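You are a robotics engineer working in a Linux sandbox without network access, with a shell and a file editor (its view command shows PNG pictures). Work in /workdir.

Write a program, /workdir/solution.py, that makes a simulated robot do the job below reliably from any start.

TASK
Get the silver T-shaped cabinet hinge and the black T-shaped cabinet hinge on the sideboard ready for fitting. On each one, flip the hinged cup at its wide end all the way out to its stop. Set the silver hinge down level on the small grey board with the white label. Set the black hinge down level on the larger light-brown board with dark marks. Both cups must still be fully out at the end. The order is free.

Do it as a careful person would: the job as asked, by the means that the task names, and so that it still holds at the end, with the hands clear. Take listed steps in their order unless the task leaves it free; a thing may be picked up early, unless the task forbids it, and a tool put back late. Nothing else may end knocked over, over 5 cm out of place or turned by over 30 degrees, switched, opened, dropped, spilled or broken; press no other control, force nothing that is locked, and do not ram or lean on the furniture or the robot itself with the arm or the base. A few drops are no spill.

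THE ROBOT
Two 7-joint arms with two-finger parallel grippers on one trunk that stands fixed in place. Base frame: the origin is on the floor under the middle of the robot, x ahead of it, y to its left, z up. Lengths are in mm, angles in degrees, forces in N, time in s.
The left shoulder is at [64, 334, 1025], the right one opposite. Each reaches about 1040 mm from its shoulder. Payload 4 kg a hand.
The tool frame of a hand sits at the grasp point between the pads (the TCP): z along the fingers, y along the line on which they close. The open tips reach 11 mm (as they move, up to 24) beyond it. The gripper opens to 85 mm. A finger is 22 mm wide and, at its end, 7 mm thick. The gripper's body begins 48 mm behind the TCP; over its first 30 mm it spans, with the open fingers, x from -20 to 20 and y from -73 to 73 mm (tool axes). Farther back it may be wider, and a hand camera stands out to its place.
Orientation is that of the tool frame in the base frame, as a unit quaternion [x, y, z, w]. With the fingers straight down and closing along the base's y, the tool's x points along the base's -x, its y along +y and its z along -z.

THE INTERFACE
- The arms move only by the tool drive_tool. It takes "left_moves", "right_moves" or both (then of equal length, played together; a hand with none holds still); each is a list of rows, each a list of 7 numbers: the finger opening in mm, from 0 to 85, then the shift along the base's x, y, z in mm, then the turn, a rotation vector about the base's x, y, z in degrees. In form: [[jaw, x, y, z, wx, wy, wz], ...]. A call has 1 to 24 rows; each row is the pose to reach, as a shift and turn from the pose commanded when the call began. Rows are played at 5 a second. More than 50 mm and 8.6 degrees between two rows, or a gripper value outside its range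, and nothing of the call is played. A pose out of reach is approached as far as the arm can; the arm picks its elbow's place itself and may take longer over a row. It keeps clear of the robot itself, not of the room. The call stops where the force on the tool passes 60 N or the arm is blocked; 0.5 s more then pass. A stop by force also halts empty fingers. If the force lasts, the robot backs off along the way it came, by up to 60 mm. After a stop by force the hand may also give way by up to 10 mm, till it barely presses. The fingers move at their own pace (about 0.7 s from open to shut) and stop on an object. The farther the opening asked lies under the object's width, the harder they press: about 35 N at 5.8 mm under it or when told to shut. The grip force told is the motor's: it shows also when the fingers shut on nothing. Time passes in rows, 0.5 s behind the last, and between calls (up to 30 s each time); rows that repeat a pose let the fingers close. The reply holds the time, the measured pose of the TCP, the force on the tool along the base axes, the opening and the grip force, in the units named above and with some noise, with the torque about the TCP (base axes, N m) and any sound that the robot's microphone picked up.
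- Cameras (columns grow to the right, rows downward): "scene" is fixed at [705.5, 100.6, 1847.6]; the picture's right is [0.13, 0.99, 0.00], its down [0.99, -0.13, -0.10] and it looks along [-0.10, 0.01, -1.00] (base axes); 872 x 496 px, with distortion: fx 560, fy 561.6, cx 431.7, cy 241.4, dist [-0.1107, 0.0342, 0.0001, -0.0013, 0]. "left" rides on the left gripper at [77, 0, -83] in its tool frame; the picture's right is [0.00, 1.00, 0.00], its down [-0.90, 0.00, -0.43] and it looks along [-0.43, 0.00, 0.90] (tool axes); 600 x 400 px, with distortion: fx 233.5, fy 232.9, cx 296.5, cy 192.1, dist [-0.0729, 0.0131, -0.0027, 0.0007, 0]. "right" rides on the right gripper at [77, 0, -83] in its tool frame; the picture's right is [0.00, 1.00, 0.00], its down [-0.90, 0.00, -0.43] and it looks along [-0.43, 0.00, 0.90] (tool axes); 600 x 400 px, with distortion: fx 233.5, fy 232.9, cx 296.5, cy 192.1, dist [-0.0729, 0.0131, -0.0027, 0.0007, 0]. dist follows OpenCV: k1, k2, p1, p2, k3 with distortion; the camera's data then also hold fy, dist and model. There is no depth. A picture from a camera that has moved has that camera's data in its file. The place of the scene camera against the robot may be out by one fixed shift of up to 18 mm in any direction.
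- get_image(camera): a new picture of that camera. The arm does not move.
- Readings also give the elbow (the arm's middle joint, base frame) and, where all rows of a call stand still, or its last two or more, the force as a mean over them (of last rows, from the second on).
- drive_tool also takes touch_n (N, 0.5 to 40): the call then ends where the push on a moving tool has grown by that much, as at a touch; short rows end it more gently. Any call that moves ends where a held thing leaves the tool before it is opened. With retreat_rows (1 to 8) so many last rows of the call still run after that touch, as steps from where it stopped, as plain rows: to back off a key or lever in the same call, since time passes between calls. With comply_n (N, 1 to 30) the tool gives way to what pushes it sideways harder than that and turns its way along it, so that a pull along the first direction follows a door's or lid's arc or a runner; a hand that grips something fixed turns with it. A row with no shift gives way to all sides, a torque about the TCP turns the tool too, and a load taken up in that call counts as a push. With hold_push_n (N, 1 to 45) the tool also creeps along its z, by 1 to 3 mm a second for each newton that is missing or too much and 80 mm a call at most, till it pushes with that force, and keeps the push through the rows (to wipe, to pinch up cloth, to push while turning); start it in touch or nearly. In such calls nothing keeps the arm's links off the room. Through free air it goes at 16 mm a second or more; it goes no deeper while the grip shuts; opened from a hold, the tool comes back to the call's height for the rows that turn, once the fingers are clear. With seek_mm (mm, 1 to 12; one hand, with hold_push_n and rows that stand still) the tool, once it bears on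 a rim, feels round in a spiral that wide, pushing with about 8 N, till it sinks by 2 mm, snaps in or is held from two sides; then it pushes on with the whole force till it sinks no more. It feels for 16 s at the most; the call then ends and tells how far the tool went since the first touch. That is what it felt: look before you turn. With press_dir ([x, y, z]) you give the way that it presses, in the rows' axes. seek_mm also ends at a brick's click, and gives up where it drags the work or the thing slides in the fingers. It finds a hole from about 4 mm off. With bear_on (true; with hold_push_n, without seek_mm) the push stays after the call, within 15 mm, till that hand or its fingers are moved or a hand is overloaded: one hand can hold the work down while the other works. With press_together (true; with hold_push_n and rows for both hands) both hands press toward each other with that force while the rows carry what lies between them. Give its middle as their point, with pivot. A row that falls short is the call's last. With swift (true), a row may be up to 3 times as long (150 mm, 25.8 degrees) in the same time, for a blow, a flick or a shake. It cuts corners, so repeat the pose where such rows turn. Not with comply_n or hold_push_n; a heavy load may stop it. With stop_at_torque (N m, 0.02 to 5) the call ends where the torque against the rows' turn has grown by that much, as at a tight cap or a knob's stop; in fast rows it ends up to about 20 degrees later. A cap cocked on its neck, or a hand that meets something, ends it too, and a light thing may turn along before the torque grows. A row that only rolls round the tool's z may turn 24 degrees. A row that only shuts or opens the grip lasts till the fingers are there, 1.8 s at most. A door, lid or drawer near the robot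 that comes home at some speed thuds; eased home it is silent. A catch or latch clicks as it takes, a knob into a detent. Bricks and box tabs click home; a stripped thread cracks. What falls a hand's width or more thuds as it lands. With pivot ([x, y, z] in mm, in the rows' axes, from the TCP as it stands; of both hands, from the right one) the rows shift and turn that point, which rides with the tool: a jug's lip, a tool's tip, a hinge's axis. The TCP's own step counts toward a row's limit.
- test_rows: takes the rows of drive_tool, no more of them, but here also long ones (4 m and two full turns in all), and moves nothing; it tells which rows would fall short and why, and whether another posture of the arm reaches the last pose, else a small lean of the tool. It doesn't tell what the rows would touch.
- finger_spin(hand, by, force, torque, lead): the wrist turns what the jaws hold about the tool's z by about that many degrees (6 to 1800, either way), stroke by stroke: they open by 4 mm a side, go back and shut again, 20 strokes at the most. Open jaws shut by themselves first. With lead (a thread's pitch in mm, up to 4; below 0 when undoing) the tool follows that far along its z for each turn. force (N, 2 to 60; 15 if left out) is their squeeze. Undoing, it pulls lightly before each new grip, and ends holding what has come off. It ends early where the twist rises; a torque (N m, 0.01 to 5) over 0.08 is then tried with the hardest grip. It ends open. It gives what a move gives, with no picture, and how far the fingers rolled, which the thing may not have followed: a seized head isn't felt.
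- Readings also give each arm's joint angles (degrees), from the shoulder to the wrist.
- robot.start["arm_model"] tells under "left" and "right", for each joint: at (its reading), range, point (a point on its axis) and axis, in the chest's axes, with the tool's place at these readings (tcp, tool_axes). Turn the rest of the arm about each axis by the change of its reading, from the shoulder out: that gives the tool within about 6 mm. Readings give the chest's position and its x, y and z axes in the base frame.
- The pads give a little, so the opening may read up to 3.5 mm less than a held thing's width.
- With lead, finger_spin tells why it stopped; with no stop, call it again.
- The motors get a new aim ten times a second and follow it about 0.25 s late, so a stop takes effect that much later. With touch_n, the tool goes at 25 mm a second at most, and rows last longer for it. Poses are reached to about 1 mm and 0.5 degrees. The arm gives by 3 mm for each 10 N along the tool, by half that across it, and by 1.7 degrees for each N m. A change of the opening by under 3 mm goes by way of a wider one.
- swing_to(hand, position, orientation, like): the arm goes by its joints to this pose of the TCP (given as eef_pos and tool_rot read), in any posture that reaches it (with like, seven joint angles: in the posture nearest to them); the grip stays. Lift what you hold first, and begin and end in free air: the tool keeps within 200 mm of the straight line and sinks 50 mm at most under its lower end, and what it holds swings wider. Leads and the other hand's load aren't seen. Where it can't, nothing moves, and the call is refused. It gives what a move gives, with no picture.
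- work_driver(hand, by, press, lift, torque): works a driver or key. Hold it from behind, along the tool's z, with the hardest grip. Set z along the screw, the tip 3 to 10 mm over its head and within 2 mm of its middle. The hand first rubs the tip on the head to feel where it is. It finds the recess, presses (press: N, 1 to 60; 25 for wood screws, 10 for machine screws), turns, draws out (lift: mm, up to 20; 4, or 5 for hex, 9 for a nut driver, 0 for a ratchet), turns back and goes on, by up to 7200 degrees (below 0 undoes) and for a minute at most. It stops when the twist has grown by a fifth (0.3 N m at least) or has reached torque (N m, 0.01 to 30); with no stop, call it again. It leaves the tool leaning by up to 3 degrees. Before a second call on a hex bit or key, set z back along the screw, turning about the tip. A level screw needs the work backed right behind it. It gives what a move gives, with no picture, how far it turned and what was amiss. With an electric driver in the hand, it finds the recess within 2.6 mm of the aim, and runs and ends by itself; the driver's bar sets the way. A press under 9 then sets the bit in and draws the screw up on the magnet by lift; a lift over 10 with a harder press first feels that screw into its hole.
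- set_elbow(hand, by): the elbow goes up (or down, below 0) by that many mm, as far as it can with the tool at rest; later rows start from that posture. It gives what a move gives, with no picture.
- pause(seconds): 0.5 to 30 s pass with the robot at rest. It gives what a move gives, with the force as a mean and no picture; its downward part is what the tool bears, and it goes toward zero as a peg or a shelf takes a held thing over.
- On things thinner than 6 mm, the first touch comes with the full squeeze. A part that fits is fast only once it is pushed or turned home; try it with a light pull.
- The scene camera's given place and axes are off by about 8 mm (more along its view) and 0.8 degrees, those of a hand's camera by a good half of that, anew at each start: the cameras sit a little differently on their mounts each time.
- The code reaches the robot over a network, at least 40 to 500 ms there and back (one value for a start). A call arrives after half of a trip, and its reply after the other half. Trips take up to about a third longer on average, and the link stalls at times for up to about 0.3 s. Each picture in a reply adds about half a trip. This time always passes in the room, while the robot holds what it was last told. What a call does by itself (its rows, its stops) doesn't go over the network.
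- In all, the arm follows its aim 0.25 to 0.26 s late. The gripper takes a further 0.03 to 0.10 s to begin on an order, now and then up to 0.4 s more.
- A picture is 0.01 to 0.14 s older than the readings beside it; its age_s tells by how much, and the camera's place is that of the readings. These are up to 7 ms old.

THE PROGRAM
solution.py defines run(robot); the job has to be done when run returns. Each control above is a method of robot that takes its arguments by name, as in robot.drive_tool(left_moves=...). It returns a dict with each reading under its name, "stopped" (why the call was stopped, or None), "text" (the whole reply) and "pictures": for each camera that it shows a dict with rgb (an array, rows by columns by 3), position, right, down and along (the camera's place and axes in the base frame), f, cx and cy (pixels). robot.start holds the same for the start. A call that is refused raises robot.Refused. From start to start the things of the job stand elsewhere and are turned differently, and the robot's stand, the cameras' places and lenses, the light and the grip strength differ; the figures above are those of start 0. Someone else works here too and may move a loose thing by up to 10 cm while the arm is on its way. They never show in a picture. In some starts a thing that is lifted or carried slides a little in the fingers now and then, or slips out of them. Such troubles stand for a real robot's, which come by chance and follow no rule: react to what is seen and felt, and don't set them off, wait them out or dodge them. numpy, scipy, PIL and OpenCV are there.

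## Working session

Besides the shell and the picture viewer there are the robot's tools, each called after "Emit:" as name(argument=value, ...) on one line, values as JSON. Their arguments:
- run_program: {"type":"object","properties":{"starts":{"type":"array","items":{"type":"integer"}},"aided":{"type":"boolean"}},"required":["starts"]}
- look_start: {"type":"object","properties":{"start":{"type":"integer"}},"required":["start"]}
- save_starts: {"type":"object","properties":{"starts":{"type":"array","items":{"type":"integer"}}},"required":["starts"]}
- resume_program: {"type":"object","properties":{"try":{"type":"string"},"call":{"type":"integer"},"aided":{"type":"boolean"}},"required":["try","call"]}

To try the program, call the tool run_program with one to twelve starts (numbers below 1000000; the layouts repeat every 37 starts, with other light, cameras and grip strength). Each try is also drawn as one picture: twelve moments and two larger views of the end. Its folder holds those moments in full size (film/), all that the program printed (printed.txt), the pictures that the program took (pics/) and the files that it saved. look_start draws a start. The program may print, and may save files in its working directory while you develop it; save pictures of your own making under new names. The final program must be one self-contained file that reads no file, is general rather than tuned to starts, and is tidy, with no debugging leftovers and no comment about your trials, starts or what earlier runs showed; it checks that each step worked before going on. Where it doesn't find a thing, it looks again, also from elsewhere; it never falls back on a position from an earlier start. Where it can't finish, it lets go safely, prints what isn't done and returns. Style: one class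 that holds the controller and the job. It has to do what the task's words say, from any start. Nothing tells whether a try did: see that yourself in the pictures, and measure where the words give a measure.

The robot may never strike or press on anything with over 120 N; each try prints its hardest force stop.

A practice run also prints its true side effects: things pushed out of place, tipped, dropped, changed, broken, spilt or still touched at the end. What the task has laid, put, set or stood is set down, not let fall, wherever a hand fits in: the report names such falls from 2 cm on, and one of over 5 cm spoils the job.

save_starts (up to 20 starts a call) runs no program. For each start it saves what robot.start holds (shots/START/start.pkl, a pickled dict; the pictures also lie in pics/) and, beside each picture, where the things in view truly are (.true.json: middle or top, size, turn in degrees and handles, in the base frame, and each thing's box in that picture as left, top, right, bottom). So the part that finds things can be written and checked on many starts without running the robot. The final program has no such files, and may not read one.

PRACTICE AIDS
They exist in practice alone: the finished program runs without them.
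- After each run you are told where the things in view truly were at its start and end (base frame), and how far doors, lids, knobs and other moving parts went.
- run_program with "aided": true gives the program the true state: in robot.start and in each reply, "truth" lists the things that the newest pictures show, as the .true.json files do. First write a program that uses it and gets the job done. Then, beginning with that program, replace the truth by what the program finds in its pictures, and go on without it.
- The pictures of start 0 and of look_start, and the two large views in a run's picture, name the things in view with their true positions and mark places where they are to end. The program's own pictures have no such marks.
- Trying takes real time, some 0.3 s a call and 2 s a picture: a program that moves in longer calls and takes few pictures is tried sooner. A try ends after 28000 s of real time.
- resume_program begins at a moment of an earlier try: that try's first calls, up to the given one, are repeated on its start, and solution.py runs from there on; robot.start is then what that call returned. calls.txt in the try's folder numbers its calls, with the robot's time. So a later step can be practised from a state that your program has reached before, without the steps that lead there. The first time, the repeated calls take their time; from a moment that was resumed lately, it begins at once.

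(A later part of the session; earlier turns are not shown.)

View /workdir/tmp/m0.png

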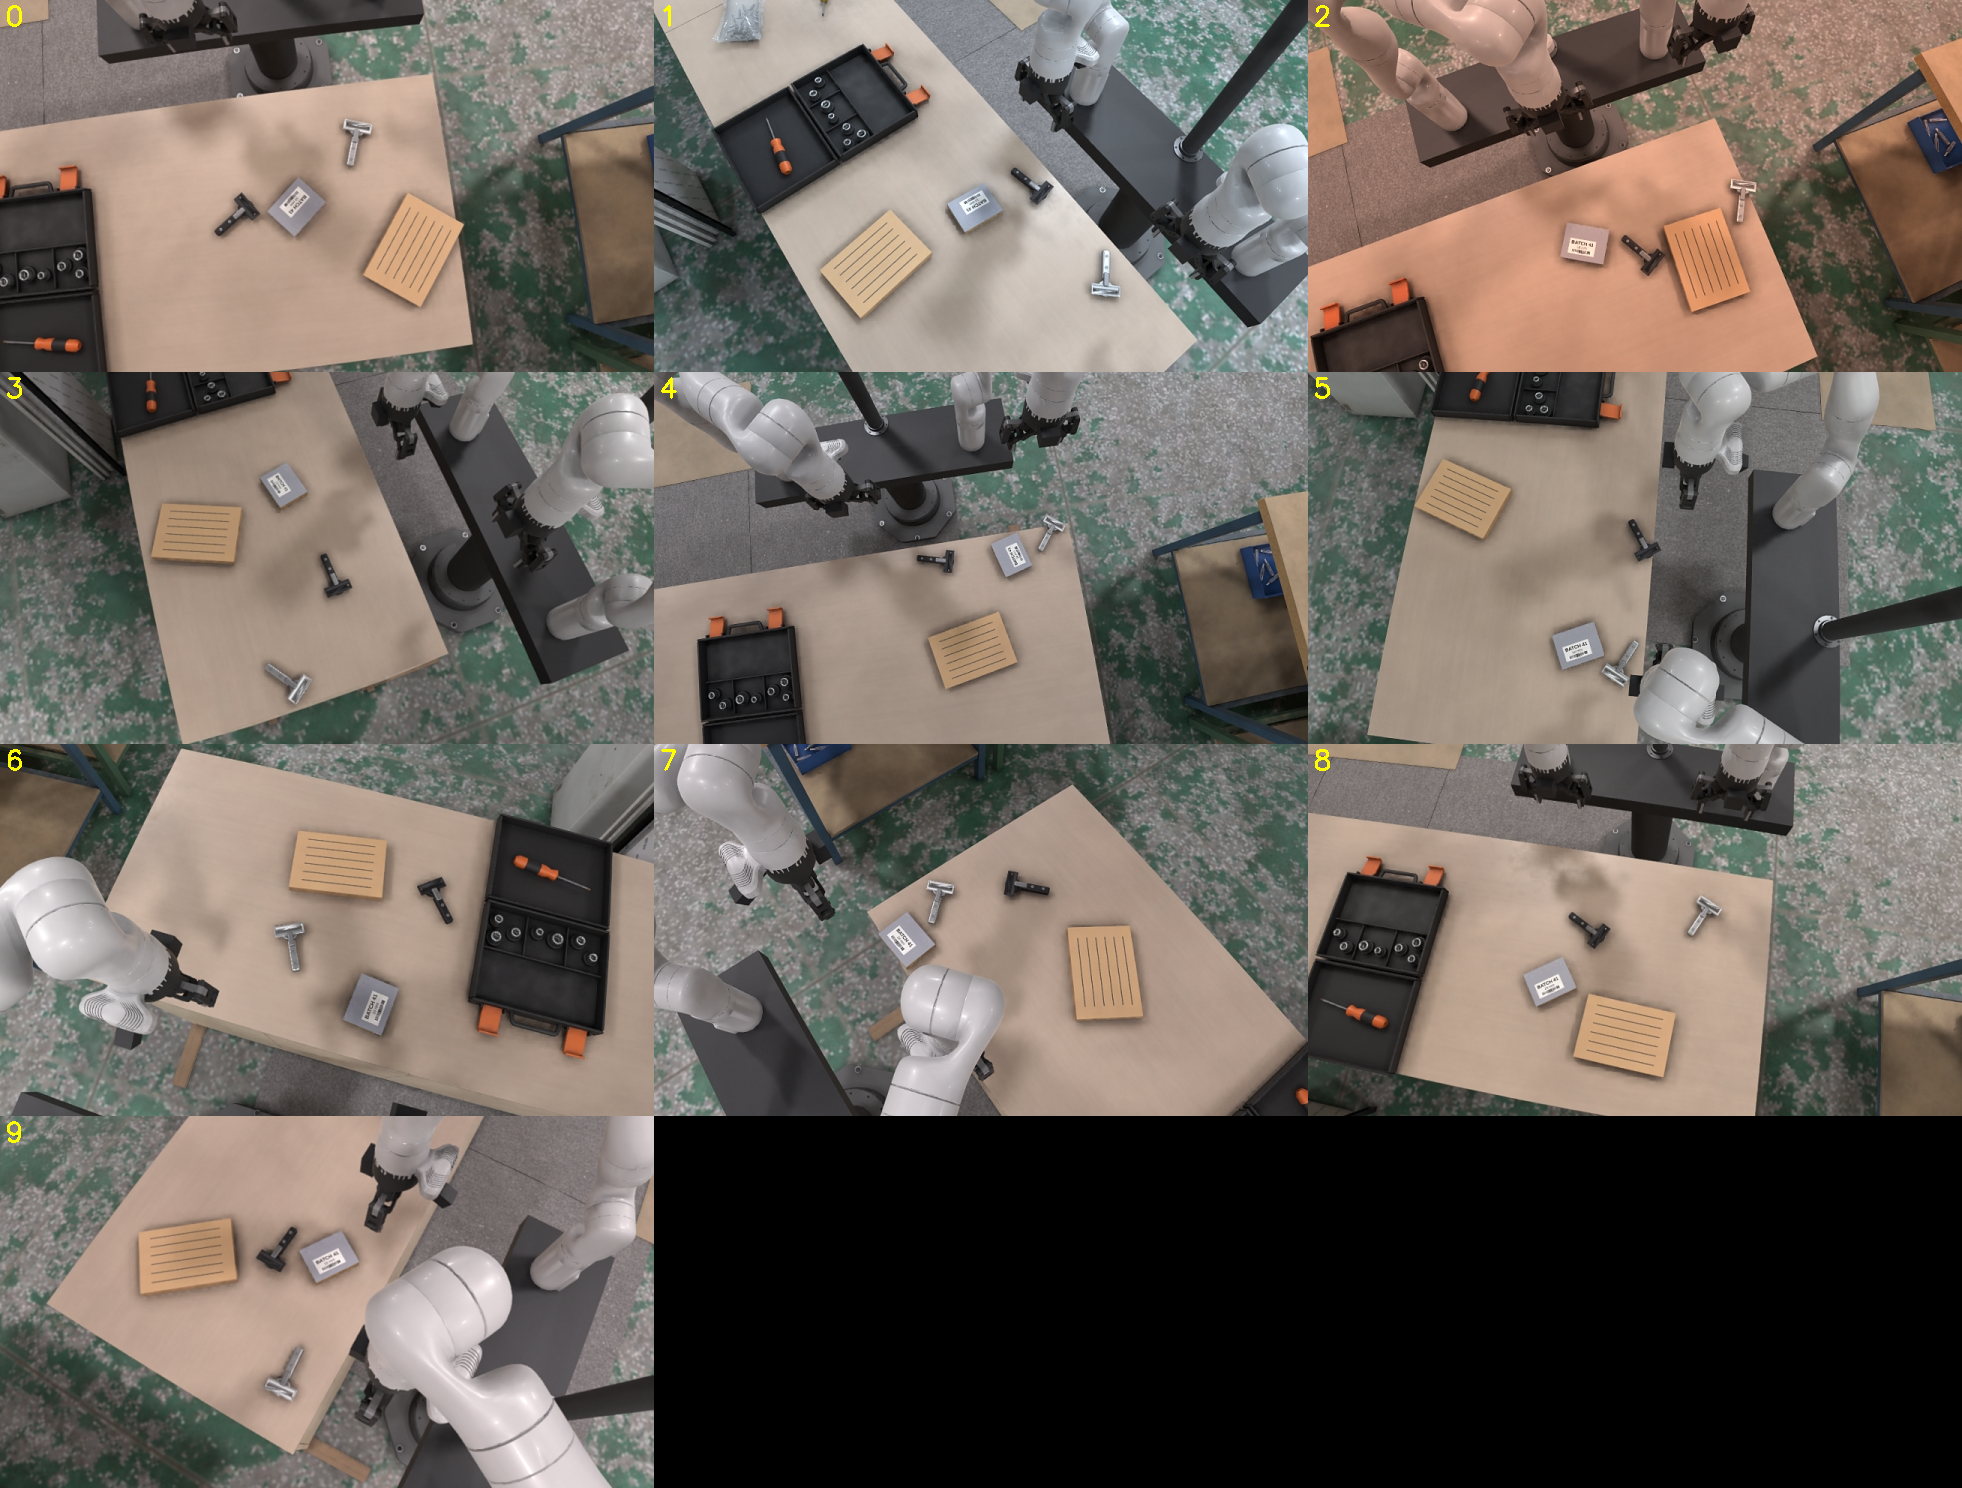

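View /workdir/tmp/m10.png

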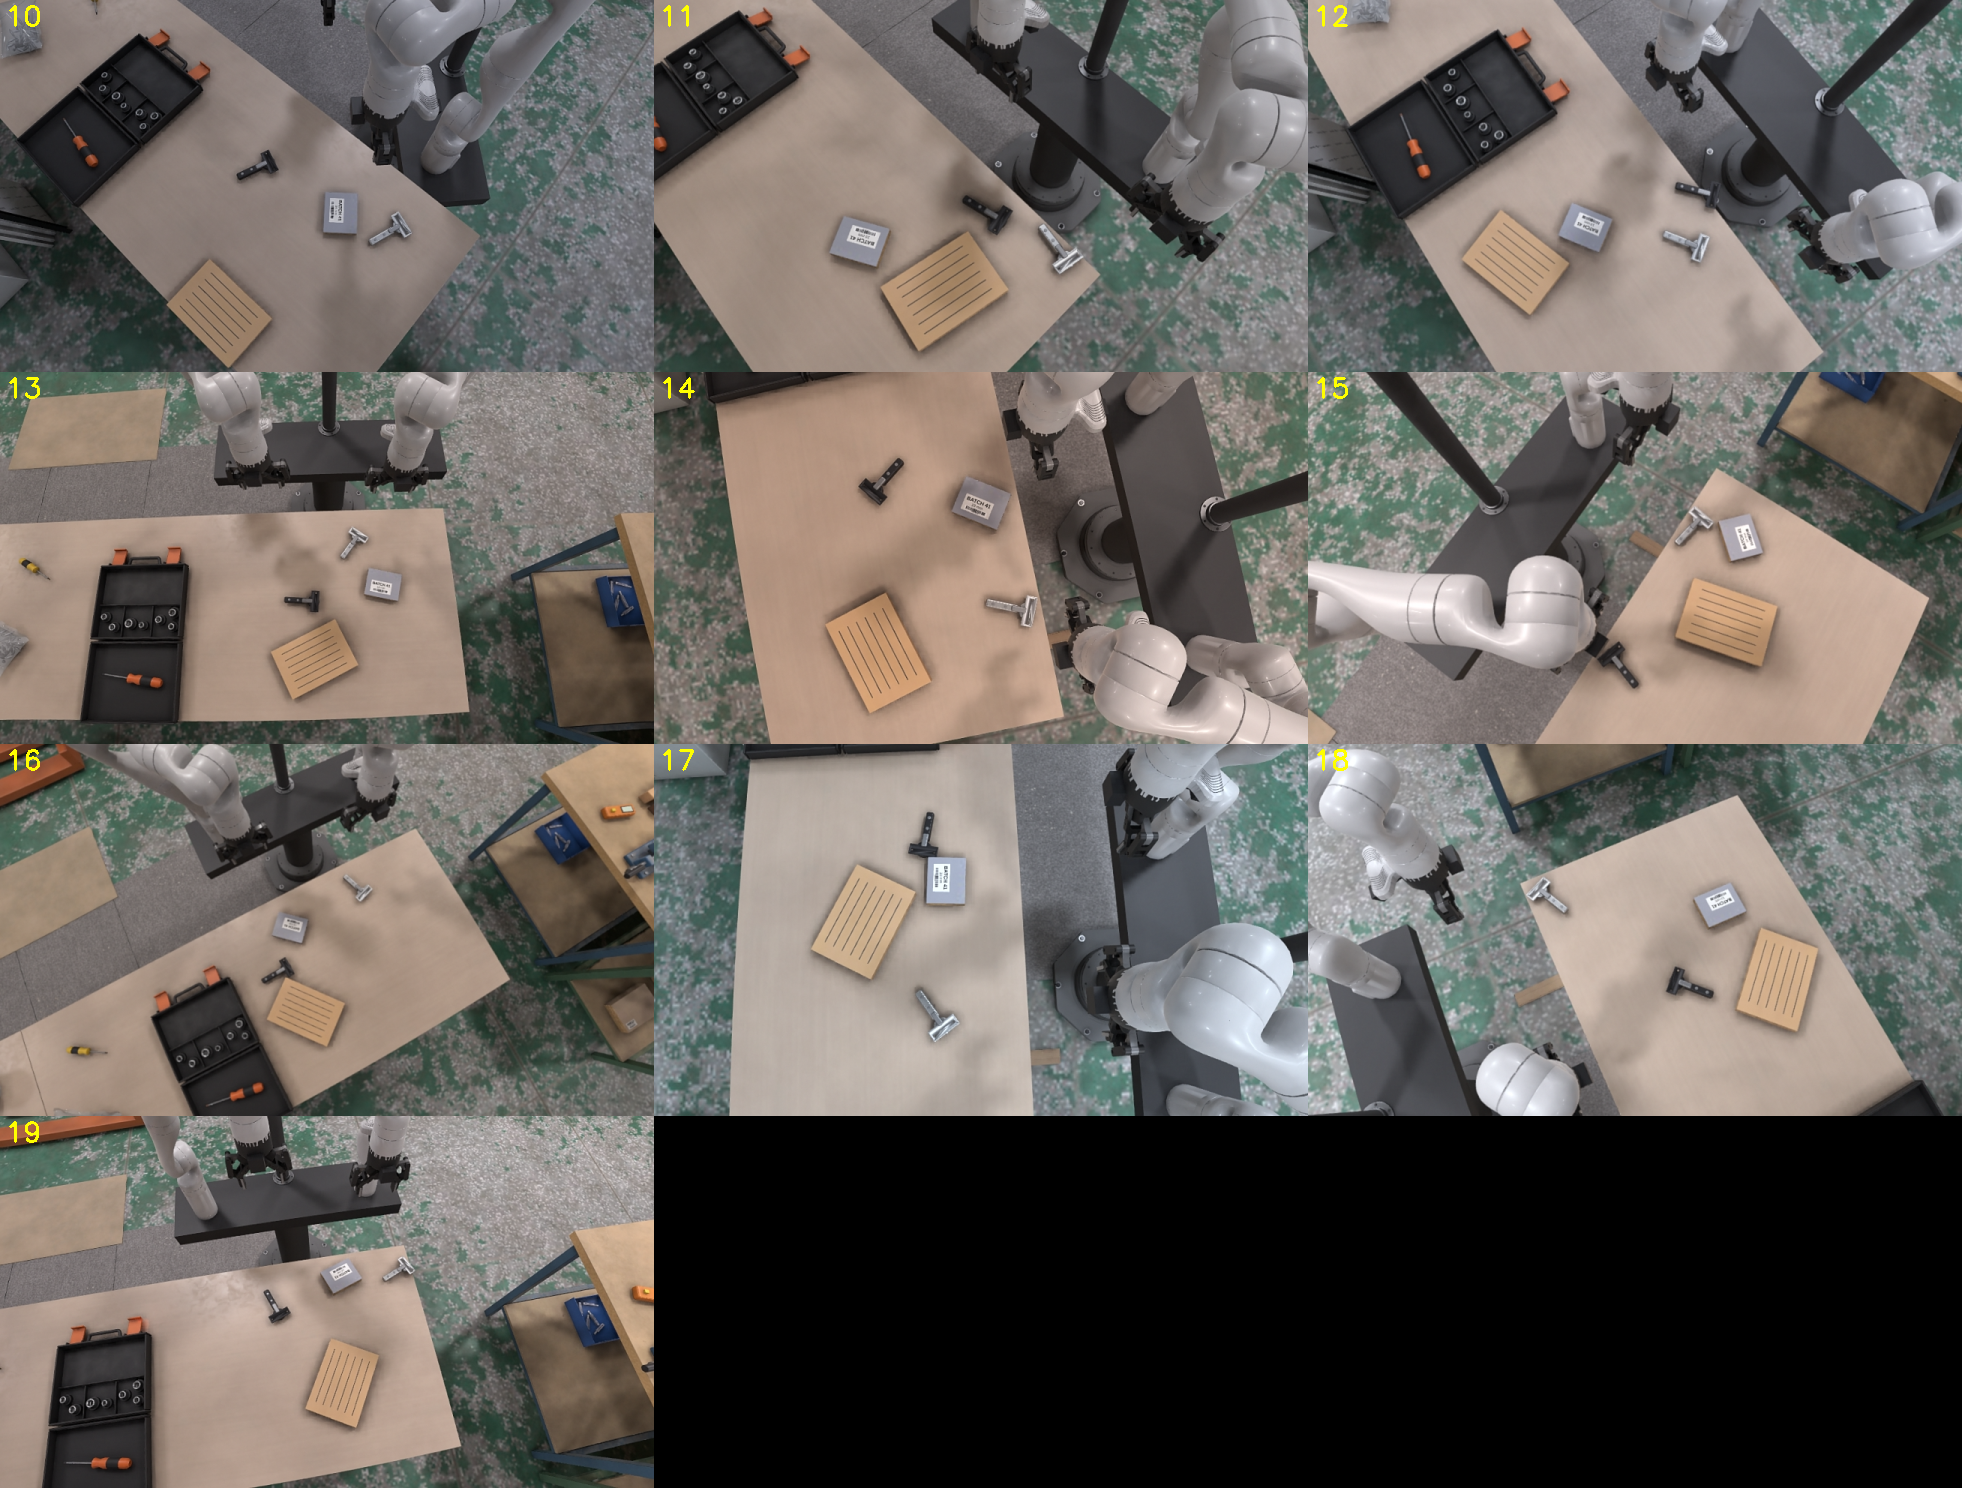

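```bash
cd /workdir; python3 -c "
import json,pickle
for i in range(20):
    t=json.load(open(f'shots/{i}/pics/000_scene.true.json'))['things']
    s=pickle.load(open(f'shots/{i}/start.pkl','rb'))
    print(i, s['scene']['position'] if 'scene' in s else s['pictures']['scene']['position'], s['chest position'], s['left_eef_pos'], s['right_eef_pos'])
    for x in t:
        print('   ',x['name'],x['centre'],x.get('size'),x.get('yaw'),x.get('foot_top_z'),x.get('pivot',''),x.get('axis',''),x.get('now',''),x.get('shut_open',''))
"
```

```text
0 [ 705.5  100.6 1847.6] [0.1, -0.1, 1024.8] [319.8, 198.0, 1224.5] [371.0, -62.6, 1158.8]
    cup hinge cup [508.0, 210.0, 927.0] None None None [516.0, 207.0, 934.0] [0.32, 0.95, 0.0] -0.0 [0.0, 100.0]
    cup hinge [558.0, 193.0, 927.0] [66.0, 17.0, 15.0] -19.0 [920.0, 935.0]    
    board coupon [663.0, 57.0, 929.0] [100.0, 80.0, 18.0] -49.0 [920.0, 938.0]    
    cup hinge cup [650.0, -53.0, 927.0] None None None [655.0, -60.0, 934.0] [0.82, 0.57, 0.0] -0.0 [0.0, 100.0]
    cup hinge [681.0, -96.0, 927.0] [66.0, 17.0, 15.0] -55.0 [920.0, 935.0]    
    rough beech front [785.0, 295.0, 930.0] [200.0, 140.0, 20.0] -37.0 [920.0, 940.0]    
1 [ 823.4  162.3 1903.5] [0.1, 0.1, 1024.6] [423.3, 179.4, 1154.1] [420.4, -186.0, 1138.0]
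    cup hinge cup [487.0, 149.0, 927.0] None None None [481.0, 143.0, 934.0] [0.72, -0.69, 0.0] -0.0 [0.0, 100.0]
    cup hinge [451.0, 111.0, 927.0] [66.0, 17.0, 15.0] -134.0 [920.0, 935.0]    
    board coupon [601.0, -165.0, 929.0] [100.0, 80.0, 18.0] -5.0 [920.0, 938.0]    
    cup hinge cup [455.0, -107.0, 927.0] None None None [457.0, -115.0, 934.0] [0.98, 0.19, 0.0] -0.0 [0.0, 100.0]
    cup hinge [465.0, -159.0, 927.0] [66.0, 17.0, 15.0] -79.0 [920.0, 935.0]    
    rough beech front [847.0, -190.0, 930.0] [200.0, 140.0, 20.0] 8.0 [920.0, 940.0]    
    left case latch [537.0, -497.0, 934.0] None None None [562.0, -497.0, 940.0] [0.0, -1.0, 0.0] 100.0 [0.0, 100.0]
2 [ 665.9   31.  1839.6] [0.1, -0.0, 1024.8] [359.4, 286.6, 1202.3] [376.1, -11.8, 1162.9]
    cup hinge cup [587.0, 340.0, 927.0] None None None [595.0, 336.0, 934.0] [0.5, 0.87, 0.0] -0.0 [0.0, 100.0]
    cup hinge [633.0, 314.0, 927.0] [66.0, 17.0, 15.0] -30.0 [920.0, 935.0]    
    board coupon [580.0, -54.0, 929.0] [100.0, 80.0, 18.0] 60.0 [920.0, 938.0]    
    cup hinge cup [671.0, 74.0, 927.0] None None None [663.0, 70.0, 934.0] [0.5, -0.87, 0.0] -0.0 [0.0, 100.0]
    cup hinge [625.0, 48.0, 927.0] [66.0, 17.0, 15.0] -150.0 [920.0, 935.0]    
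    rough beech front [710.0, 192.0, 930.0] [200.0, 140.0, 20.0] -3.0 [920.0, 940.0]    
3 [ 740.1  306.6 1896.9] [-0.1, -0.0, 1024.9] [342.3, 156.0, 1177.4] [432.4, -156.8, 1096.1]
    cup hinge cup [788.0, 263.0, 927.0] None None None [794.0, 256.0, 934.0] [0.79, 0.61, 0.0] -0.0 [0.0, 100.0]
    cup hinge [820.0, 222.0, 927.0] [66.0, 17.0, 15.0] -52.0 [920.0, 935.0]    
    board coupon [678.0, -210.0, 929.0] [100.0, 80.0, 18.0] 105.0 [920.0, 938.0]    
    cup hinge cup [636.0, 79.0, 927.0] None None None [636.0, 70.0, 934.0] [1.0, 0.07, 0.0] -0.0 [0.0, 100.0]
    cup hinge [640.0, 26.0, 927.0] [66.0, 17.0, 15.0] -86.0 [920.0, 935.0]    
    rough beech front [912.0, -155.0, 930.0] [200.0, 140.0, 20.0] -22.0 [920.0, 940.0]    
    left case latch [587.0, -547.0, 934.0] None None None [612.0, -547.0, 940.0] [0.0, -1.0, 0.0] 100.0 [0.0, 100.0]
4 [ 641.6  269.  1858.6] [0.1, 0.1, 1024.8] [338.1, 425.4, 1220.3] [375.7, 18.3, 1128.1]
    cup hinge cup [450.0, 506.0, 927.0] None None None [457.0, 500.0, 934.0] [0.62, 0.79, 0.0] -0.0 [0.0, 100.0]
    cup hinge [491.0, 473.0, 927.0] [66.0, 17.0, 15.0] -38.0 [920.0, 935.0]    
    board coupon [517.0, 372.0, 929.0] [100.0, 80.0, 18.0] -165.0 [920.0, 938.0]    
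    cup hinge cup [506.0, 198.0, 927.0] None None None [504.0, 189.0, 934.0] [0.96, -0.26, 0.0] -0.0 [0.0, 100.0]
    cup hinge [492.0, 147.0, 927.0] [66.0, 17.0, 15.0] -105.0 [920.0, 935.0]    
    rough beech front [750.0, 228.0, 930.0] [200.0, 140.0, 20.0] 101.0 [920.0, 940.0]    
    left case latch [587.0, -297.0, 934.0] None None None [612.0, -297.0, 940.0] [0.0, -1.0, 0.0] 100.0 [0.0, 100.0]
5 [ 493.4  145.5 1969.7] [0.0, 0.1, 1024.8] [427.4, 169.8, 1131.2] [403.7, -220.1, 1150.3]
    cup hinge cup [511.0, 157.0, 927.0] None None None [506.0, 149.0, 934.0] [0.88, -0.47, 0.0] -0.0 [0.0, 100.0]
    cup hinge [486.0, 110.0, 927.0] [66.0, 17.0, 15.0] -118.0 [920.0, 935.0]    
    board coupon [601.0, 103.0, 929.0] [100.0, 80.0, 18.0] -156.0 [920.0, 938.0]    
    cup hinge cup [464.0, -132.0, 927.0] None None None [469.0, -139.0, 934.0] [0.85, 0.53, 0.0] -0.0 [0.0, 100.0]
    cup hinge [493.0, -177.0, 927.0] [66.0, 17.0, 15.0] -58.0 [920.0, 935.0]    
    rough beech front [928.0, -223.0, 930.0] [200.0, 140.0, 20.0] 160.0 [920.0, 940.0]    
    left case latch [587.0, -497.0, 934.0] None None None [612.0, -497.0, 940.0] [0.0, -1.0, 0.0] 100.0 [0.0, 100.0]
6 [ 404.4 -216.3 1804.1] [0.2, 0.0, 1024.9] [458.4, 35.4, 1143.8] [339.9, -309.7, 1189.7]
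    cup hinge cup [660.0, -64.0, 927.0] None None None [652.0, -68.0, 934.0] [0.44, -0.9, 0.0] -0.0 [0.0, 100.0]
    cup hinge [612.0, -88.0, 927.0] [66.0, 17.0, 15.0] -154.0 [920.0, 935.0]    
    board coupon [558.0, -263.0, 929.0] [100.0, 80.0, 18.0] -7.0 [920.0, 938.0]    
    cup hinge cup [838.0, -332.0, 927.0] None None None [831.0, -338.0, 934.0] [0.61, -0.79, 0.0] -0.0 [0.0, 100.0]
    cup hinge [797.0, -365.0, 927.0] [66.0, 17.0, 15.0] -142.0 [920.0, 935.0]    
    rough beech front [836.0, -123.0, 930.0] [200.0, 140.0, 20.0] 98.0 [920.0, 940.0]    
    left case latch [587.0, -497.0, 934.0] None None None [612.0, -497.0, 940.0] [0.0, -1.0, 0.0] 100.0 [0.0, 100.0]
7 [ 414.5 -180.2 1902.2] [0.1, 0.0, 1024.7] [387.4, 248.1, 1194.2] [453.3, -77.7, 1096.1]
    cup hinge cup [615.0, 246.0, 927.0] None None None [608.0, 240.0, 934.0] [0.67, -0.74, 0.0] -0.0 [0.0, 100.0]
    cup hinge [576.0, 210.0, 927.0] [66.0, 17.0, 15.0] -138.0 [920.0, 935.0]    
    board coupon [487.0, 186.0, 929.0] [100.0, 80.0, 18.0] -85.0 [920.0, 938.0]    
    cup hinge cup [755.0, 161.0, 927.0] None None None [761.0, 154.0, 934.0] [0.74, 0.68, 0.0] -0.0 [0.0, 100.0]
    cup hinge [791.0, 122.0, 927.0] [66.0, 17.0, 15.0] -47.0 [920.0, 935.0]    
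    rough beech front [789.0, -118.0, 930.0] [200.0, 140.0, 20.0] -124.0 [920.0, 940.0]    
8 [ 896.6   50.8 1844.7] [0.1, -0.1, 1024.8] [427.2, 169.6, 1152.1] [423.5, -179.2, 1096.6]
    cup hinge cup [553.0, 191.0, 927.0] None None None [561.0, 187.0, 934.0] [0.43, 0.9, 0.0] -0.0 [0.0, 100.0]
    cup hinge [601.0, 169.0, 927.0] [66.0, 17.0, 15.0] -25.0 [920.0, 935.0]    
    board coupon [794.0, -147.0, 929.0] [100.0, 80.0, 18.0] 125.0 [920.0, 938.0]    
    cup hinge cup [668.0, -60.0, 927.0] None None None [663.0, -68.0, 934.0] [0.88, -0.47, 0.0] -0.0 [0.0, 100.0]
    cup hinge [643.0, -107.0, 927.0] [66.0, 17.0, 15.0] -118.0 [920.0, 935.0]    
    rough beech front [882.0, 42.0, 930.0] [200.0, 140.0, 20.0] 87.0 [920.0, 940.0]    
    left case latch [587.0, -497.0, 934.0] None None None [612.0, -497.0, 940.0] [0.0, -1.0, 0.0] 100.0 [0.0, 100.0]
9 [ 356.4  306.3 1816.9] [0.1, 0.1, 1025.0] [327.4, 185.4, 1193.1] [451.0, -90.3, 1117.8]
    cup hinge cup [481.0, 254.0, 927.0] None None None [481.0, 245.0, 934.0] [1.0, 0.08, 0.0] -0.0 [0.0, 100.0]
    cup hinge [485.0, 201.0, 927.0] [66.0, 17.0, 15.0] -85.0 [920.0, 935.0]    
    board coupon [530.0, -25.0, 929.0] [100.0, 80.0, 18.0] -124.0 [920.0, 938.0]    
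    cup hinge cup [632.0, 37.0, 927.0] None None None [631.0, 28.0, 934.0] [1.0, -0.05, 0.0] -0.0 [0.0, 100.0]
    cup hinge [629.0, -16.0, 927.0] [66.0, 17.0, 15.0] -93.0 [920.0, 935.0]    
    rough beech front [792.0, 117.0, 930.0] [200.0, 140.0, 20.0] 38.0 [920.0, 940.0]    
10 [ 427.7  765.  1901.2] [0.1, -0.0, 1024.6] [309.8, 446.6, 1191.7] [373.3, 47.7, 1096.4]
    cup hinge cup [232.0, 564.0, 927.0] None None None [240.0, 568.0, 934.0] [-0.43, 0.9, 0.0] -0.0 [0.0, 100.0]
    cup hinge [280.0, 587.0, 927.0] [66.0, 17.0, 15.0] 25.0 [920.0, 935.0]    
    board coupon [372.0, 524.0, 929.0] [100.0, 80.0, 18.0] 83.0 [920.0, 938.0]    
    cup hinge cup [543.0, 381.0, 927.0] None None None [552.0, 384.0, 934.0] [-0.39, 0.92, 0.0] -0.0 [0.0, 100.0]
    cup hinge [592.0, 401.0, 927.0] [66.0, 17.0, 15.0] 23.0 [920.0, 935.0]    
    rough beech front [664.0, 736.0, 930.0] [200.0, 140.0, 20.0] -45.0 [920.0, 940.0]    
    left case latch [731.0, 99.0, 934.0] None None None [749.0, 117.0, 940.0] [0.71, -0.71, 0.0] 100.0 [0.0, 100.0]
11 [ 759.3  393.5 1833.8] [0.1, -0.2, 1024.9] [404.1, 412.9, 1133.7] [375.7, 20.4, 1095.8]
    cup hinge cup [480.0, 334.0, 927.0] None None None [479.0, 325.0, 934.0] [0.99, -0.16, 0.0] -0.0 [0.0, 100.0]
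    cup hinge [471.0, 281.0, 927.0] [66.0, 17.0, 15.0] -99.0 [920.0, 935.0]    
    board coupon [753.0, 27.0, 929.0] [100.0, 80.0, 18.0] -59.0 [920.0, 938.0]    
    cup hinge cup [519.0, 182.0, 927.0] None None None [521.0, 173.0, 934.0] [0.97, 0.24, 0.0] -0.0 [0.0, 100.0]
    cup hinge [531.0, 131.0, 927.0] [66.0, 17.0, 15.0] -76.0 [920.0, 935.0]    
    rough beech front [693.0, 212.0, 930.0] [200.0, 140.0, 20.0] -9.0 [920.0, 940.0]    
12 [ 704.   100.  1968.2] [0.0, 0.1, 1024.8] [403.2, 221.0, 1126.4] [425.2, -174.9, 1134.1]
    cup hinge cup [536.0, 102.0, 927.0] None None None [541.0, 94.0, 934.0] [0.84, 0.54, 0.0] -0.0 [0.0, 100.0]
    cup hinge [565.0, 57.0, 927.0] [66.0, 17.0, 15.0] -58.0 [920.0, 935.0]    
    board coupon [717.0, -83.0, 929.0] [100.0, 80.0, 18.0] -58.0 [920.0, 938.0]    
    cup hinge cup [440.0, 24.0, 927.0] None None None [445.0, 17.0, 934.0] [0.78, 0.63, 0.0] -0.0 [0.0, 100.0]
    cup hinge [473.0, -17.0, 927.0] [66.0, 17.0, 15.0] -51.0 [920.0, 935.0]    
    rough beech front [888.0, -112.0, 930.0] [200.0, 140.0, 20.0] -72.0 [920.0, 940.0]    
    left case latch [587.0, -397.0, 934.0] None None None [612.0, -397.0, 940.0] [0.0, -1.0, 0.0] 100.0 [0.0, 100.0]
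    hex socket [760.0, -380.0, 936.0] [20.0, 20.0, 22.0] -90.0 [925.0, 947.0]    
13 [ 844.4  -24.3 1893.3] [0.1, 0.1, 1024.8] [438.1, 139.3, 1135.2] [419.9, -187.6, 1143.5]
    cup hinge cup [490.0, 68.0, 927.0] None None None [498.0, 62.0, 934.0] [0.61, 0.79, 0.0] -0.0 [0.0, 100.0]
    cup hinge [532.0, 35.0, 927.0] [66.0, 17.0, 15.0] -38.0 [920.0, 935.0]    
    board coupon [644.0, 132.0, 929.0] [100.0, 80.0, 18.0] 76.0 [920.0, 938.0]    
    cup hinge cup [686.0, -71.0, 927.0] None None None [685.0, -80.0, 934.0] [1.0, -0.09, 0.0] -0.0 [0.0, 100.0]
    cup hinge [681.0, -124.0, 927.0] [66.0, 17.0, 15.0] -95.0 [920.0, 935.0]    
    rough beech front [845.0, -73.0, 930.0] [200.0, 140.0, 20.0] 115.0 [920.0, 940.0]    
    left case latch [537.0, -497.0, 934.0] None None None [562.0, -497.0, 940.0] [0.0, -1.0, 0.0] 100.0 [0.0, 100.0]
14 [ 557.5   65.2 1861.9] [-0.0, -0.1, 1024.9] [424.6, 176.3, 1096.0] [431.7, -158.4, 1131.5]
    cup hinge cup [481.0, 123.0, 927.0] None None None [489.0, 120.0, 934.0] [0.4, 0.92, 0.0] -0.0 [0.0, 100.0]
    cup hinge [529.0, 102.0, 927.0] [66.0, 17.0, 15.0] -24.0 [920.0, 935.0]    
    board coupon [528.0, -110.0, 929.0] [100.0, 80.0, 18.0] 146.0 [920.0, 938.0]    
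    cup hinge cup [740.0, -181.0, 927.0] None None None [733.0, -187.0, 934.0] [0.61, -0.79, 0.0] -0.0 [0.0, 100.0]
    cup hinge [699.0, -214.0, 927.0] [66.0, 17.0, 15.0] -143.0 [920.0, 935.0]    
    rough beech front [793.0, 145.0, 930.0] [200.0, 140.0, 20.0] -74.0 [920.0, 940.0]    
    left case latch [587.0, -497.0, 934.0] None None None [612.0, -497.0, 940.0] [0.0, -1.0, 0.0] 100.0 [0.0, 100.0]
15 [ 522.1 -143.5 1844.1] [-0.1, -0.1, 1024.8] [336.8, 167.5, 1209.2] [429.1, -165.6, 1148.6]
    cup hinge cup [484.0, 207.0, 927.0] None None None [483.0, 199.0, 934.0] [0.99, -0.17, 0.0] -0.0 [0.0, 100.0]
    cup hinge [475.0, 155.0, 927.0] [66.0, 17.0, 15.0] -100.0 [920.0, 935.0]    
    board coupon [588.0, 218.0, 929.0] [100.0, 80.0, 18.0] 137.0 [920.0, 938.0]    
    cup hinge cup [485.0, -170.0, 927.0] None None None [493.0, -173.0, 934.0] [0.31, 0.95, 0.0] -0.0 [0.0, 100.0]
    cup hinge [535.0, -187.0, 927.0] [66.0, 17.0, 15.0] -18.0 [920.0, 935.0]    
    rough beech front [659.0, 30.0, 930.0] [200.0, 140.0, 20.0] -166.0 [920.0, 940.0]    
    left case latch [587.0, -497.0, 934.0] None None None [612.0, -497.0, 940.0] [0.0, -1.0, 0.0] 100.0 [0.0, 100.0]
16 [ 779.7 -266.2 1918.8] [-0.1, -0.3, 1024.8] [457.4, 46.1, 1176.6] [376.5, -264.2, 1144.1]
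    cup hinge cup [573.0, 8.0, 927.0] None None None [565.0, 6.0, 934.0] [0.31, -0.95, 0.0] -0.0 [0.0, 100.0]
    cup hinge [523.0, -8.0, 927.0] [66.0, 17.0, 15.0] -162.0 [920.0, 935.0]    
    board coupon [566.0, -258.0, 929.0] [100.0, 80.0, 18.0] -133.0 [920.0, 938.0]    
    cup hinge cup [674.0, -328.0, 927.0] None None None [674.0, -337.0, 934.0] [1.0, 0.04, 0.0] -0.0 [0.0, 100.0]
    cup hinge [676.0, -381.0, 927.0] [66.0, 17.0, 15.0] -88.0 [920.0, 935.0]    
    rough beech front [822.0, -334.0, 930.0] [200.0, 140.0, 20.0] -142.0 [920.0, 940.0]    
    left case latch [587.0, -547.0, 934.0] None None None [612.0, -547.0, 940.0] [0.0, -1.0, 0.0] 100.0 [0.0, 100.0]
17 [ 557.6   74.5 1832.1] [-0.1, 0.1, 1024.9] [368.1, 78.2, 1195.3] [323.4, -191.6, 1207.2]
    cup hinge cup [623.0, 111.0, 927.0] None None None [628.0, 104.0, 934.0] [0.83, 0.56, 0.0] -0.0 [0.0, 100.0]
    cup hinge [652.0, 68.0, 927.0] [66.0, 17.0, 15.0] -56.0 [920.0, 935.0]    
    board coupon [607.0, -186.0, 929.0] [100.0, 80.0, 18.0] 87.0 [920.0, 938.0]    
    cup hinge cup [654.0, -259.0, 927.0] None None None [652.0, -268.0, 934.0] [0.98, -0.19, 0.0] -0.0 [0.0, 100.0]
    cup hinge [644.0, -311.0, 927.0] [66.0, 17.0, 15.0] -101.0 [920.0, 935.0]    
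    rough beech front [779.0, -107.0, 930.0] [200.0, 140.0, 20.0] -118.0 [920.0, 940.0]    
18 [ 527.4 -190.  1956.7] [-0.1, -0.1, 1024.9] [381.7, 256.1, 1167.6] [439.1, -136.3, 1124.9]
    cup hinge cup [537.0, 309.0, 927.0] None None None [540.0, 301.0, 934.0] [0.9, 0.44, 0.0] -0.0 [0.0, 100.0]
    cup hinge [560.0, 261.0, 927.0] [66.0, 17.0, 15.0] -64.0 [920.0, 935.0]    
    board coupon [905.0, 93.0, 929.0] [100.0, 80.0, 18.0] 179.0 [920.0, 938.0]    
    cup hinge cup [731.0, -25.0, 927.0] None None None [737.0, -31.0, 934.0] [0.73, 0.69, 0.0] -0.0 [0.0, 100.0]
    cup hinge [767.0, -63.0, 927.0] [66.0, 17.0, 15.0] -47.0 [920.0, 935.0]    
    rough beech front [940.0, -118.0, 930.0] [200.0, 140.0, 20.0] -136.0 [920.0, 940.0]    
19 [ 938.2   15.2 1826.9] [-0.1, 0.1, 1024.8] [393.8, 237.4, 1143.4] [373.1, -48.7, 1206.6]
    cup hinge cup [528.0, 331.0, 927.0] None None None [531.0, 323.0, 934.0] [0.92, 0.4, 0.0] -0.0 [0.0, 100.0]
    cup hinge [549.0, 283.0, 927.0] [66.0, 17.0, 15.0] -67.0 [920.0, 935.0]    
    board coupon [530.0, 127.0, 929.0] [100.0, 80.0, 18.0] -70.0 [920.0, 938.0]    
    cup hinge cup [618.0, -72.0, 927.0] None None None [610.0, -75.0, 934.0] [0.36, -0.93, 0.0] -0.0 [0.0, 100.0]
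    cup hinge [568.0, -91.0, 927.0] [66.0, 17.0, 15.0] -159.0 [920.0, 935.0]    
    rough beech front [837.0, 74.0, 930.0] [200.0, 140.0, 20.0] -30.0 [920.0, 940.0]    
```

```bash
cd /workdir; mkdir -p dev; cat > dev/base.py <<'EOF'
import numpy as np, cv2, pickle
from scipy.spatial.transform import Rotation as Rot

def down(yaw, pitch=0.0):
    """fingers down; tool x along heading yaw; pitch about tool y"""
    c,s=np.cos(np.radians(yaw)),np.sin(np.radians(yaw))
    x=np.array([c,s,0.]); z=np.array([0,0,-1.]); y=np.cross(z,x)
    return Rot.from_matrix(np.c_[x,y,z])*Rot.from_euler('y',pitch,degrees=True)

class Base:
    def __init__(s, robot):
        s.r=robot; s.last=robot.start
        s.pos={h:np.array(robot.start[h+'_eef_pos'],float) for h in('left','right')}
        s.rot={h:Rot.from_quat(robot.start[h+'_tool_rot']) for h in('left','right')}
        s.jaw={h:min(85.,max(0,robot.start[h+'_finger_gap'])) for h in('left','right')}
        s.n=0
    def move(s,h,p=None,R=None,jaw=None,step=45,astep=8,hold=0,**kw):
        p=s.pos[h] if p is None else np.array(p,float); R=s.rot[h] if R is None else R
        jaw=s.jaw[h] if jaw is None else jaw
        while True:
            d=p-s.pos[h]; w=(R*s.rot[h].inv()).as_rotvec(degrees=True)
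            n=max(1,int(np.ceil(max(np.linalg.norm(d)/step,np.linalg.norm(w)/astep))))
            m=min(n,24-hold)
            rows=[[jaw,*(d*i/n),*(w*i/n)] for i in range(1,m+1)]
            if m==n: rows+= [rows[-1]]*hold
            rows=[[float(v) for v in r] for r in rows]
            o=s.r.drive_tool(**{h+'_moves':rows},**kw); s.last=o
            s.jaw[h]=jaw
            if o['stopped']:
                print('STOP',o['stopped'])
                s.pos[h]=np.array(o[h+'_eef_pos'],float); s.rot[h]=Rot.from_quat(o[h+'_tool_rot']); return o
            s.pos[h]=s.pos[h]+d*m/n; s.rot[h]=Rot.from_rotvec(w*m/n,degrees=True)*s.rot[h]
            if m==n: return o
    def snap(s,cam,tag=''):
        o=s.r.get_image(camera=cam)
        pickle.dump(o,open(f'snap{s.n:02d}_{cam}{tag}.pkl','wb')); s.n+=1
        return o
EOF
cat > dev/e1.py <<'EOF'
def run(robot):
    b=Base(robot)
    print(robot.start.keys())
    T=robot.start['truth']; print(T)
    c=np.array([558,193,927.]); yaw=-19
    u=np.array([np.cos(np.radians(yaw)),np.sin(np.radians(yaw)),0]); v=np.array([-u[1],u[0],0])
    P=c-44*u
    h='left'
    o=b.move(h,P+[0,0,120],down(180+yaw)); print(o['text']); print(o.keys(), o['pictures'].keys())
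    o=b.snap(h); print(o['text'])
    b.move(h,P+[0,0,45]+u*20); b.snap(h)
    b.move(h,P+[0,0,45]+u*60); b.snap(h)
    b.move(h,P+[0,0,100]); 
    b.move(h,P+[0,0,45],down(180+yaw+90)); b.snap(h)
    b.move(h,P+[0,0,40],down(180+yaw+90,25)); b.snap(h)
    o=b.move(h,P+[0,0,40],down(180+yaw+90,-25)); b.snap(h)
    print(o['text'])
    b.move(h,P+[0,0,100],down(180+yaw+90))
    b.move(h,P+[0,0,45],down(180+yaw+45)); b.snap(h)
    b.move(h,P+[0,0,45],down(180+yaw,25)); b.snap(h)
    b.move(h,P+[0,0,45],down(180+yaw,-25)); b.snap(h)
EOF
cat dev/base.py dev/e1.py > solution.py
```

```text
(no output)
```

Emit:
run_program(starts=[0], aided=true)

```text
start 0: the program ran to its end; ended at 25 s after 20 calls; force stops 0; side effects: cup of cup hinge was not taken as far as it goes; cup of cup hinge was not taken as far as it goes; picture: runs/002_start0/film.png
truly, at the start (base frame, mm): cup hinge cup middle [508.0, 210.0, 927.0], turned to -0.0 degrees (shut 0.0, open 100.0); cup hinge middle [558.0, 193.0, 927.0], turned -19.0 degrees; board coupon middle [663.0, 57.0, 929.0], turned -49.0 degrees; cup hinge cup middle [650.0, -53.0, 927.0], turned to -0.0 degrees (shut 0.0, open 100.0); cup hinge middle [681.0, -96.0, 927.0], turned -55.0 degrees; rough beech front middle [785.0, 295.0, 930.0], turned -37.0 degrees
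truly, at the end (base frame, mm): cup hinge cup middle [508.0, 210.0, 927.0], turned to -0.0 degrees (shut 0.0, open 100.0); cup hinge middle [558.0, 193.0, 927.0], turned -19.0 degrees; board coupon middle [663.0, 57.0, 929.0], turned -49.0 degrees; cup hinge cup middle [650.0, -53.0, 927.0], turned to -0.0 degrees (shut 0.0, open 100.0); cup hinge middle [681.0, -96.0, 927.0], turned -55.0 degrees; rough beech front middle [785.0, 295.0, 930.0], turned -37.0 degrees
truly, parts that move: cup hinge cup turns from 0 (shut) to 100 (open) degrees: -0 at the start, -0 to -0 on the way, -0 at the end; cup hinge cup turns from 0 (shut) to 100 (open) degrees: -0 at the start, -0 to -0 on the way, -0 at the end
.0], 'yaw': -49.0, 'tilt': 0, 'foot_top_z': [920.0, 938.0]}, {'name': 'cup hinge cup', 'centre': [650.0, -53.0, 927.0], 'moves': 'turns', 'axis': [0.82, 0.57, 0.0], 'pivot': [655.0, -60.0, 934.0], 'now': -0.0, 'shut_open': [0.0, 100.0]}, {'name': 'cup hinge', 'centre': [681.0, -96.0, 927.0], 'size': [66.0, 17.0, 15.0], 'yaw': -55.0, 'tilt': 0, 'foot_top_z': [920.0, 935.0]}, {'name': 'rough beech front', 'centre': [785.0, 295.0, 930.0], 'size': [200.0, 140.0, 20.0], 'yaw': -37.0, 'tilt': 0, 'foot_top_z': [920.0, 940.0]}]
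t: 2.3
left_eef_pos: [516.0, 206.9, 1046.7]
left_tool_rot: [0.165, 0.986, 0.001, 0.0]
left_contact_force: [-0.6, -0.9, 0.0]
left_moment: [-0.02, -0.03, -0.01]
left_finger_gap: 85.4
left_grasp_force: 0.1
left_joint angles: [-0.5, 24.9, -24.6, 76.9, 10.3, 80.4, 175.2]
left_elbow: [235.4, 336.5, 1406.6]
right_eef_pos: [370.8, -62.7, 1158.9]
right_tool_rot: [0.0, 1.0, 0.0, 0.0]
right_contact_force: [0.6, -0.8, -0.1]
right_moment: [0.0, -0.02, 0.01]
right_finger_gap: 85.1
right_grasp_force: 0.0
right_joint angles: [40.4, 13.4, -0.1, 70.4, 0.0, 96.2, 139.5]
right_elbow: [137.6, -269.7, 1433.4]
left joints allow a turn about the tool's z of: [0.0, -360.0]
chest position: [0.0, -0.1, 1024.8]
chest axes: [[1.0, 0.0, 0.0001], [0.0, 1.0, 0.0], [-0.0001, 0.0, 1.0]]
dict_keys(['stopped', 'text', 't', 'left_eef_pos', 'left_tool_rot', 'left_contact_force', 'left_moment', 'left_finger_gap', 'left_grasp_force', 'left_joint angles', 'left_elbow', 'right_eef_pos', 'right_tool_rot', 'right_contact_force', 'right_moment', 'right_finger_gap', 'right_grasp_force', 'right_joint angles', 'right_elbow', "left joints allow a turn about the tool's z of", 'chest position', 'chest axes', 'truth', 'pictures']) dict_keys([])
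taken
t: 15.1
left_eef_pos: [516.1, 207.7, 967.2]
left_tool_rot: [-0.568, 0.794, 0.125, 0.178]
left_contact_force: [1.3, -0.2, -0.1]
left_moment: [0.02, 0.0, 0.0]
left_finger_gap: 85.4
left_grasp_force: 0.0
left_joint angles: [30.2, 28.8, -0.8, 88.9, 26.6, 69.9, 67.0]
left_elbow: [234.8, 233.4, 1393.4]
right_eef_pos: [371.0, -62.7, 1158.8]
right_tool_rot: [0.0, 1.0, 0.0, 0.0]
right_contact_force: [0.6, -0.1, 0.7]
right_moment: [-0.01, 0.01, 0.01]
right_finger_gap: 85.1
right_grasp_force: 0.0
right_joint angles: [40.4, 13.4, -0.1, 70.4, 0.0, 96.2, 139.4]
right_elbow: [137.6, -269.7, 1433.4]
left joints allow a turn about the tool's z of: [120.0, -290.0]
chest position: [0.1, -0.1, 1024.8]
chest axes: [[1.0, 0.0, 0.0], [0.0, 1.0, 0.0], [0.0, 0.0, 1.0]]
```

```bash
cd /workdir; ls -R runs/002_start0 | head -70; cat runs/002_start0/calls.txt; python3 -c "
import cv2,glob,numpy as np
fs=sorted(glob.glob('runs/002_start0/pics/*left.png'));print(fs)
ims=[cv2.imread(f) for f in fs][-9:]
cv2.imwrite('tmp/a.png',np.vstack([np.hstack(ims[j:j+3]) for j in range(0,9,3)]))
"
```

```text
runs/002_start0:
calls.txt
film
film.png
pics
printed.txt
snap00_left.pkl
snap01_left.pkl
snap02_left.pkl
snap03_left.pkl
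snap04_left.pkl
snap05_left.pkl
snap06_left.pkl
snap07_left.pkl
snap08_left.pkl
solution.py

runs/002_start0/film:
00_0s.png
01_0s.png
02_6s.png
03_6s.png
04_12s.png
05_12s.png
06_19s.png
07_19s.png
08_25s.png
09_25s.png
10_25s.png
11_25s.png

runs/002_start0/pics:
000_left.json
000_left.png
000_right.json
000_right.png
000_scene.json
000_scene.png
002_left.json
002_left.png
004_left.json
004_left.png
007_left.json
007_left.png
010_left.json
010_left.png
013_left.json
013_left.png
015_left.json
015_left.png
019_left.json
019_left.png
021_left.json
021_left.png
024_left.json
024_left.png
1 2.3 s drive_tool
2 2.6 s get_image
3 4.0 s drive_tool
4 4.3 s get_image
5 5.4 s drive_tool
6 5.7 s get_image
7 7.1 s drive_tool
8 10.3 s drive_tool
9 10.6 s get_image
10 12.3 s drive_tool
11 12.6 s get_image
12 15.1 s drive_tool
13 15.4 s get_image
14 17.1 s drive_tool
15 19.1 s drive_tool
16 19.4 s get_image
17 21.8 s drive_tool
18 22.1 s get_image
19 24.6 s drive_tool
20 24.9 s get_image
['runs/002_start0/pics/000_left.png', 'runs/002_start0/pics/002_left.png', 'runs/002_start0/pics/004_left.png', 'runs/002_start0/pics/007_left.png', 'runs/002_start0/pics/010_left.png', 'runs/002_start0/pics/013_left.png', 'runs/002_start0/pics/015_left.png', 'runs/002_start0/pics/019_left.png', 'runs/002_start0/pics/021_left.png', 'runs/002_start0/pics/024_left.png']
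```

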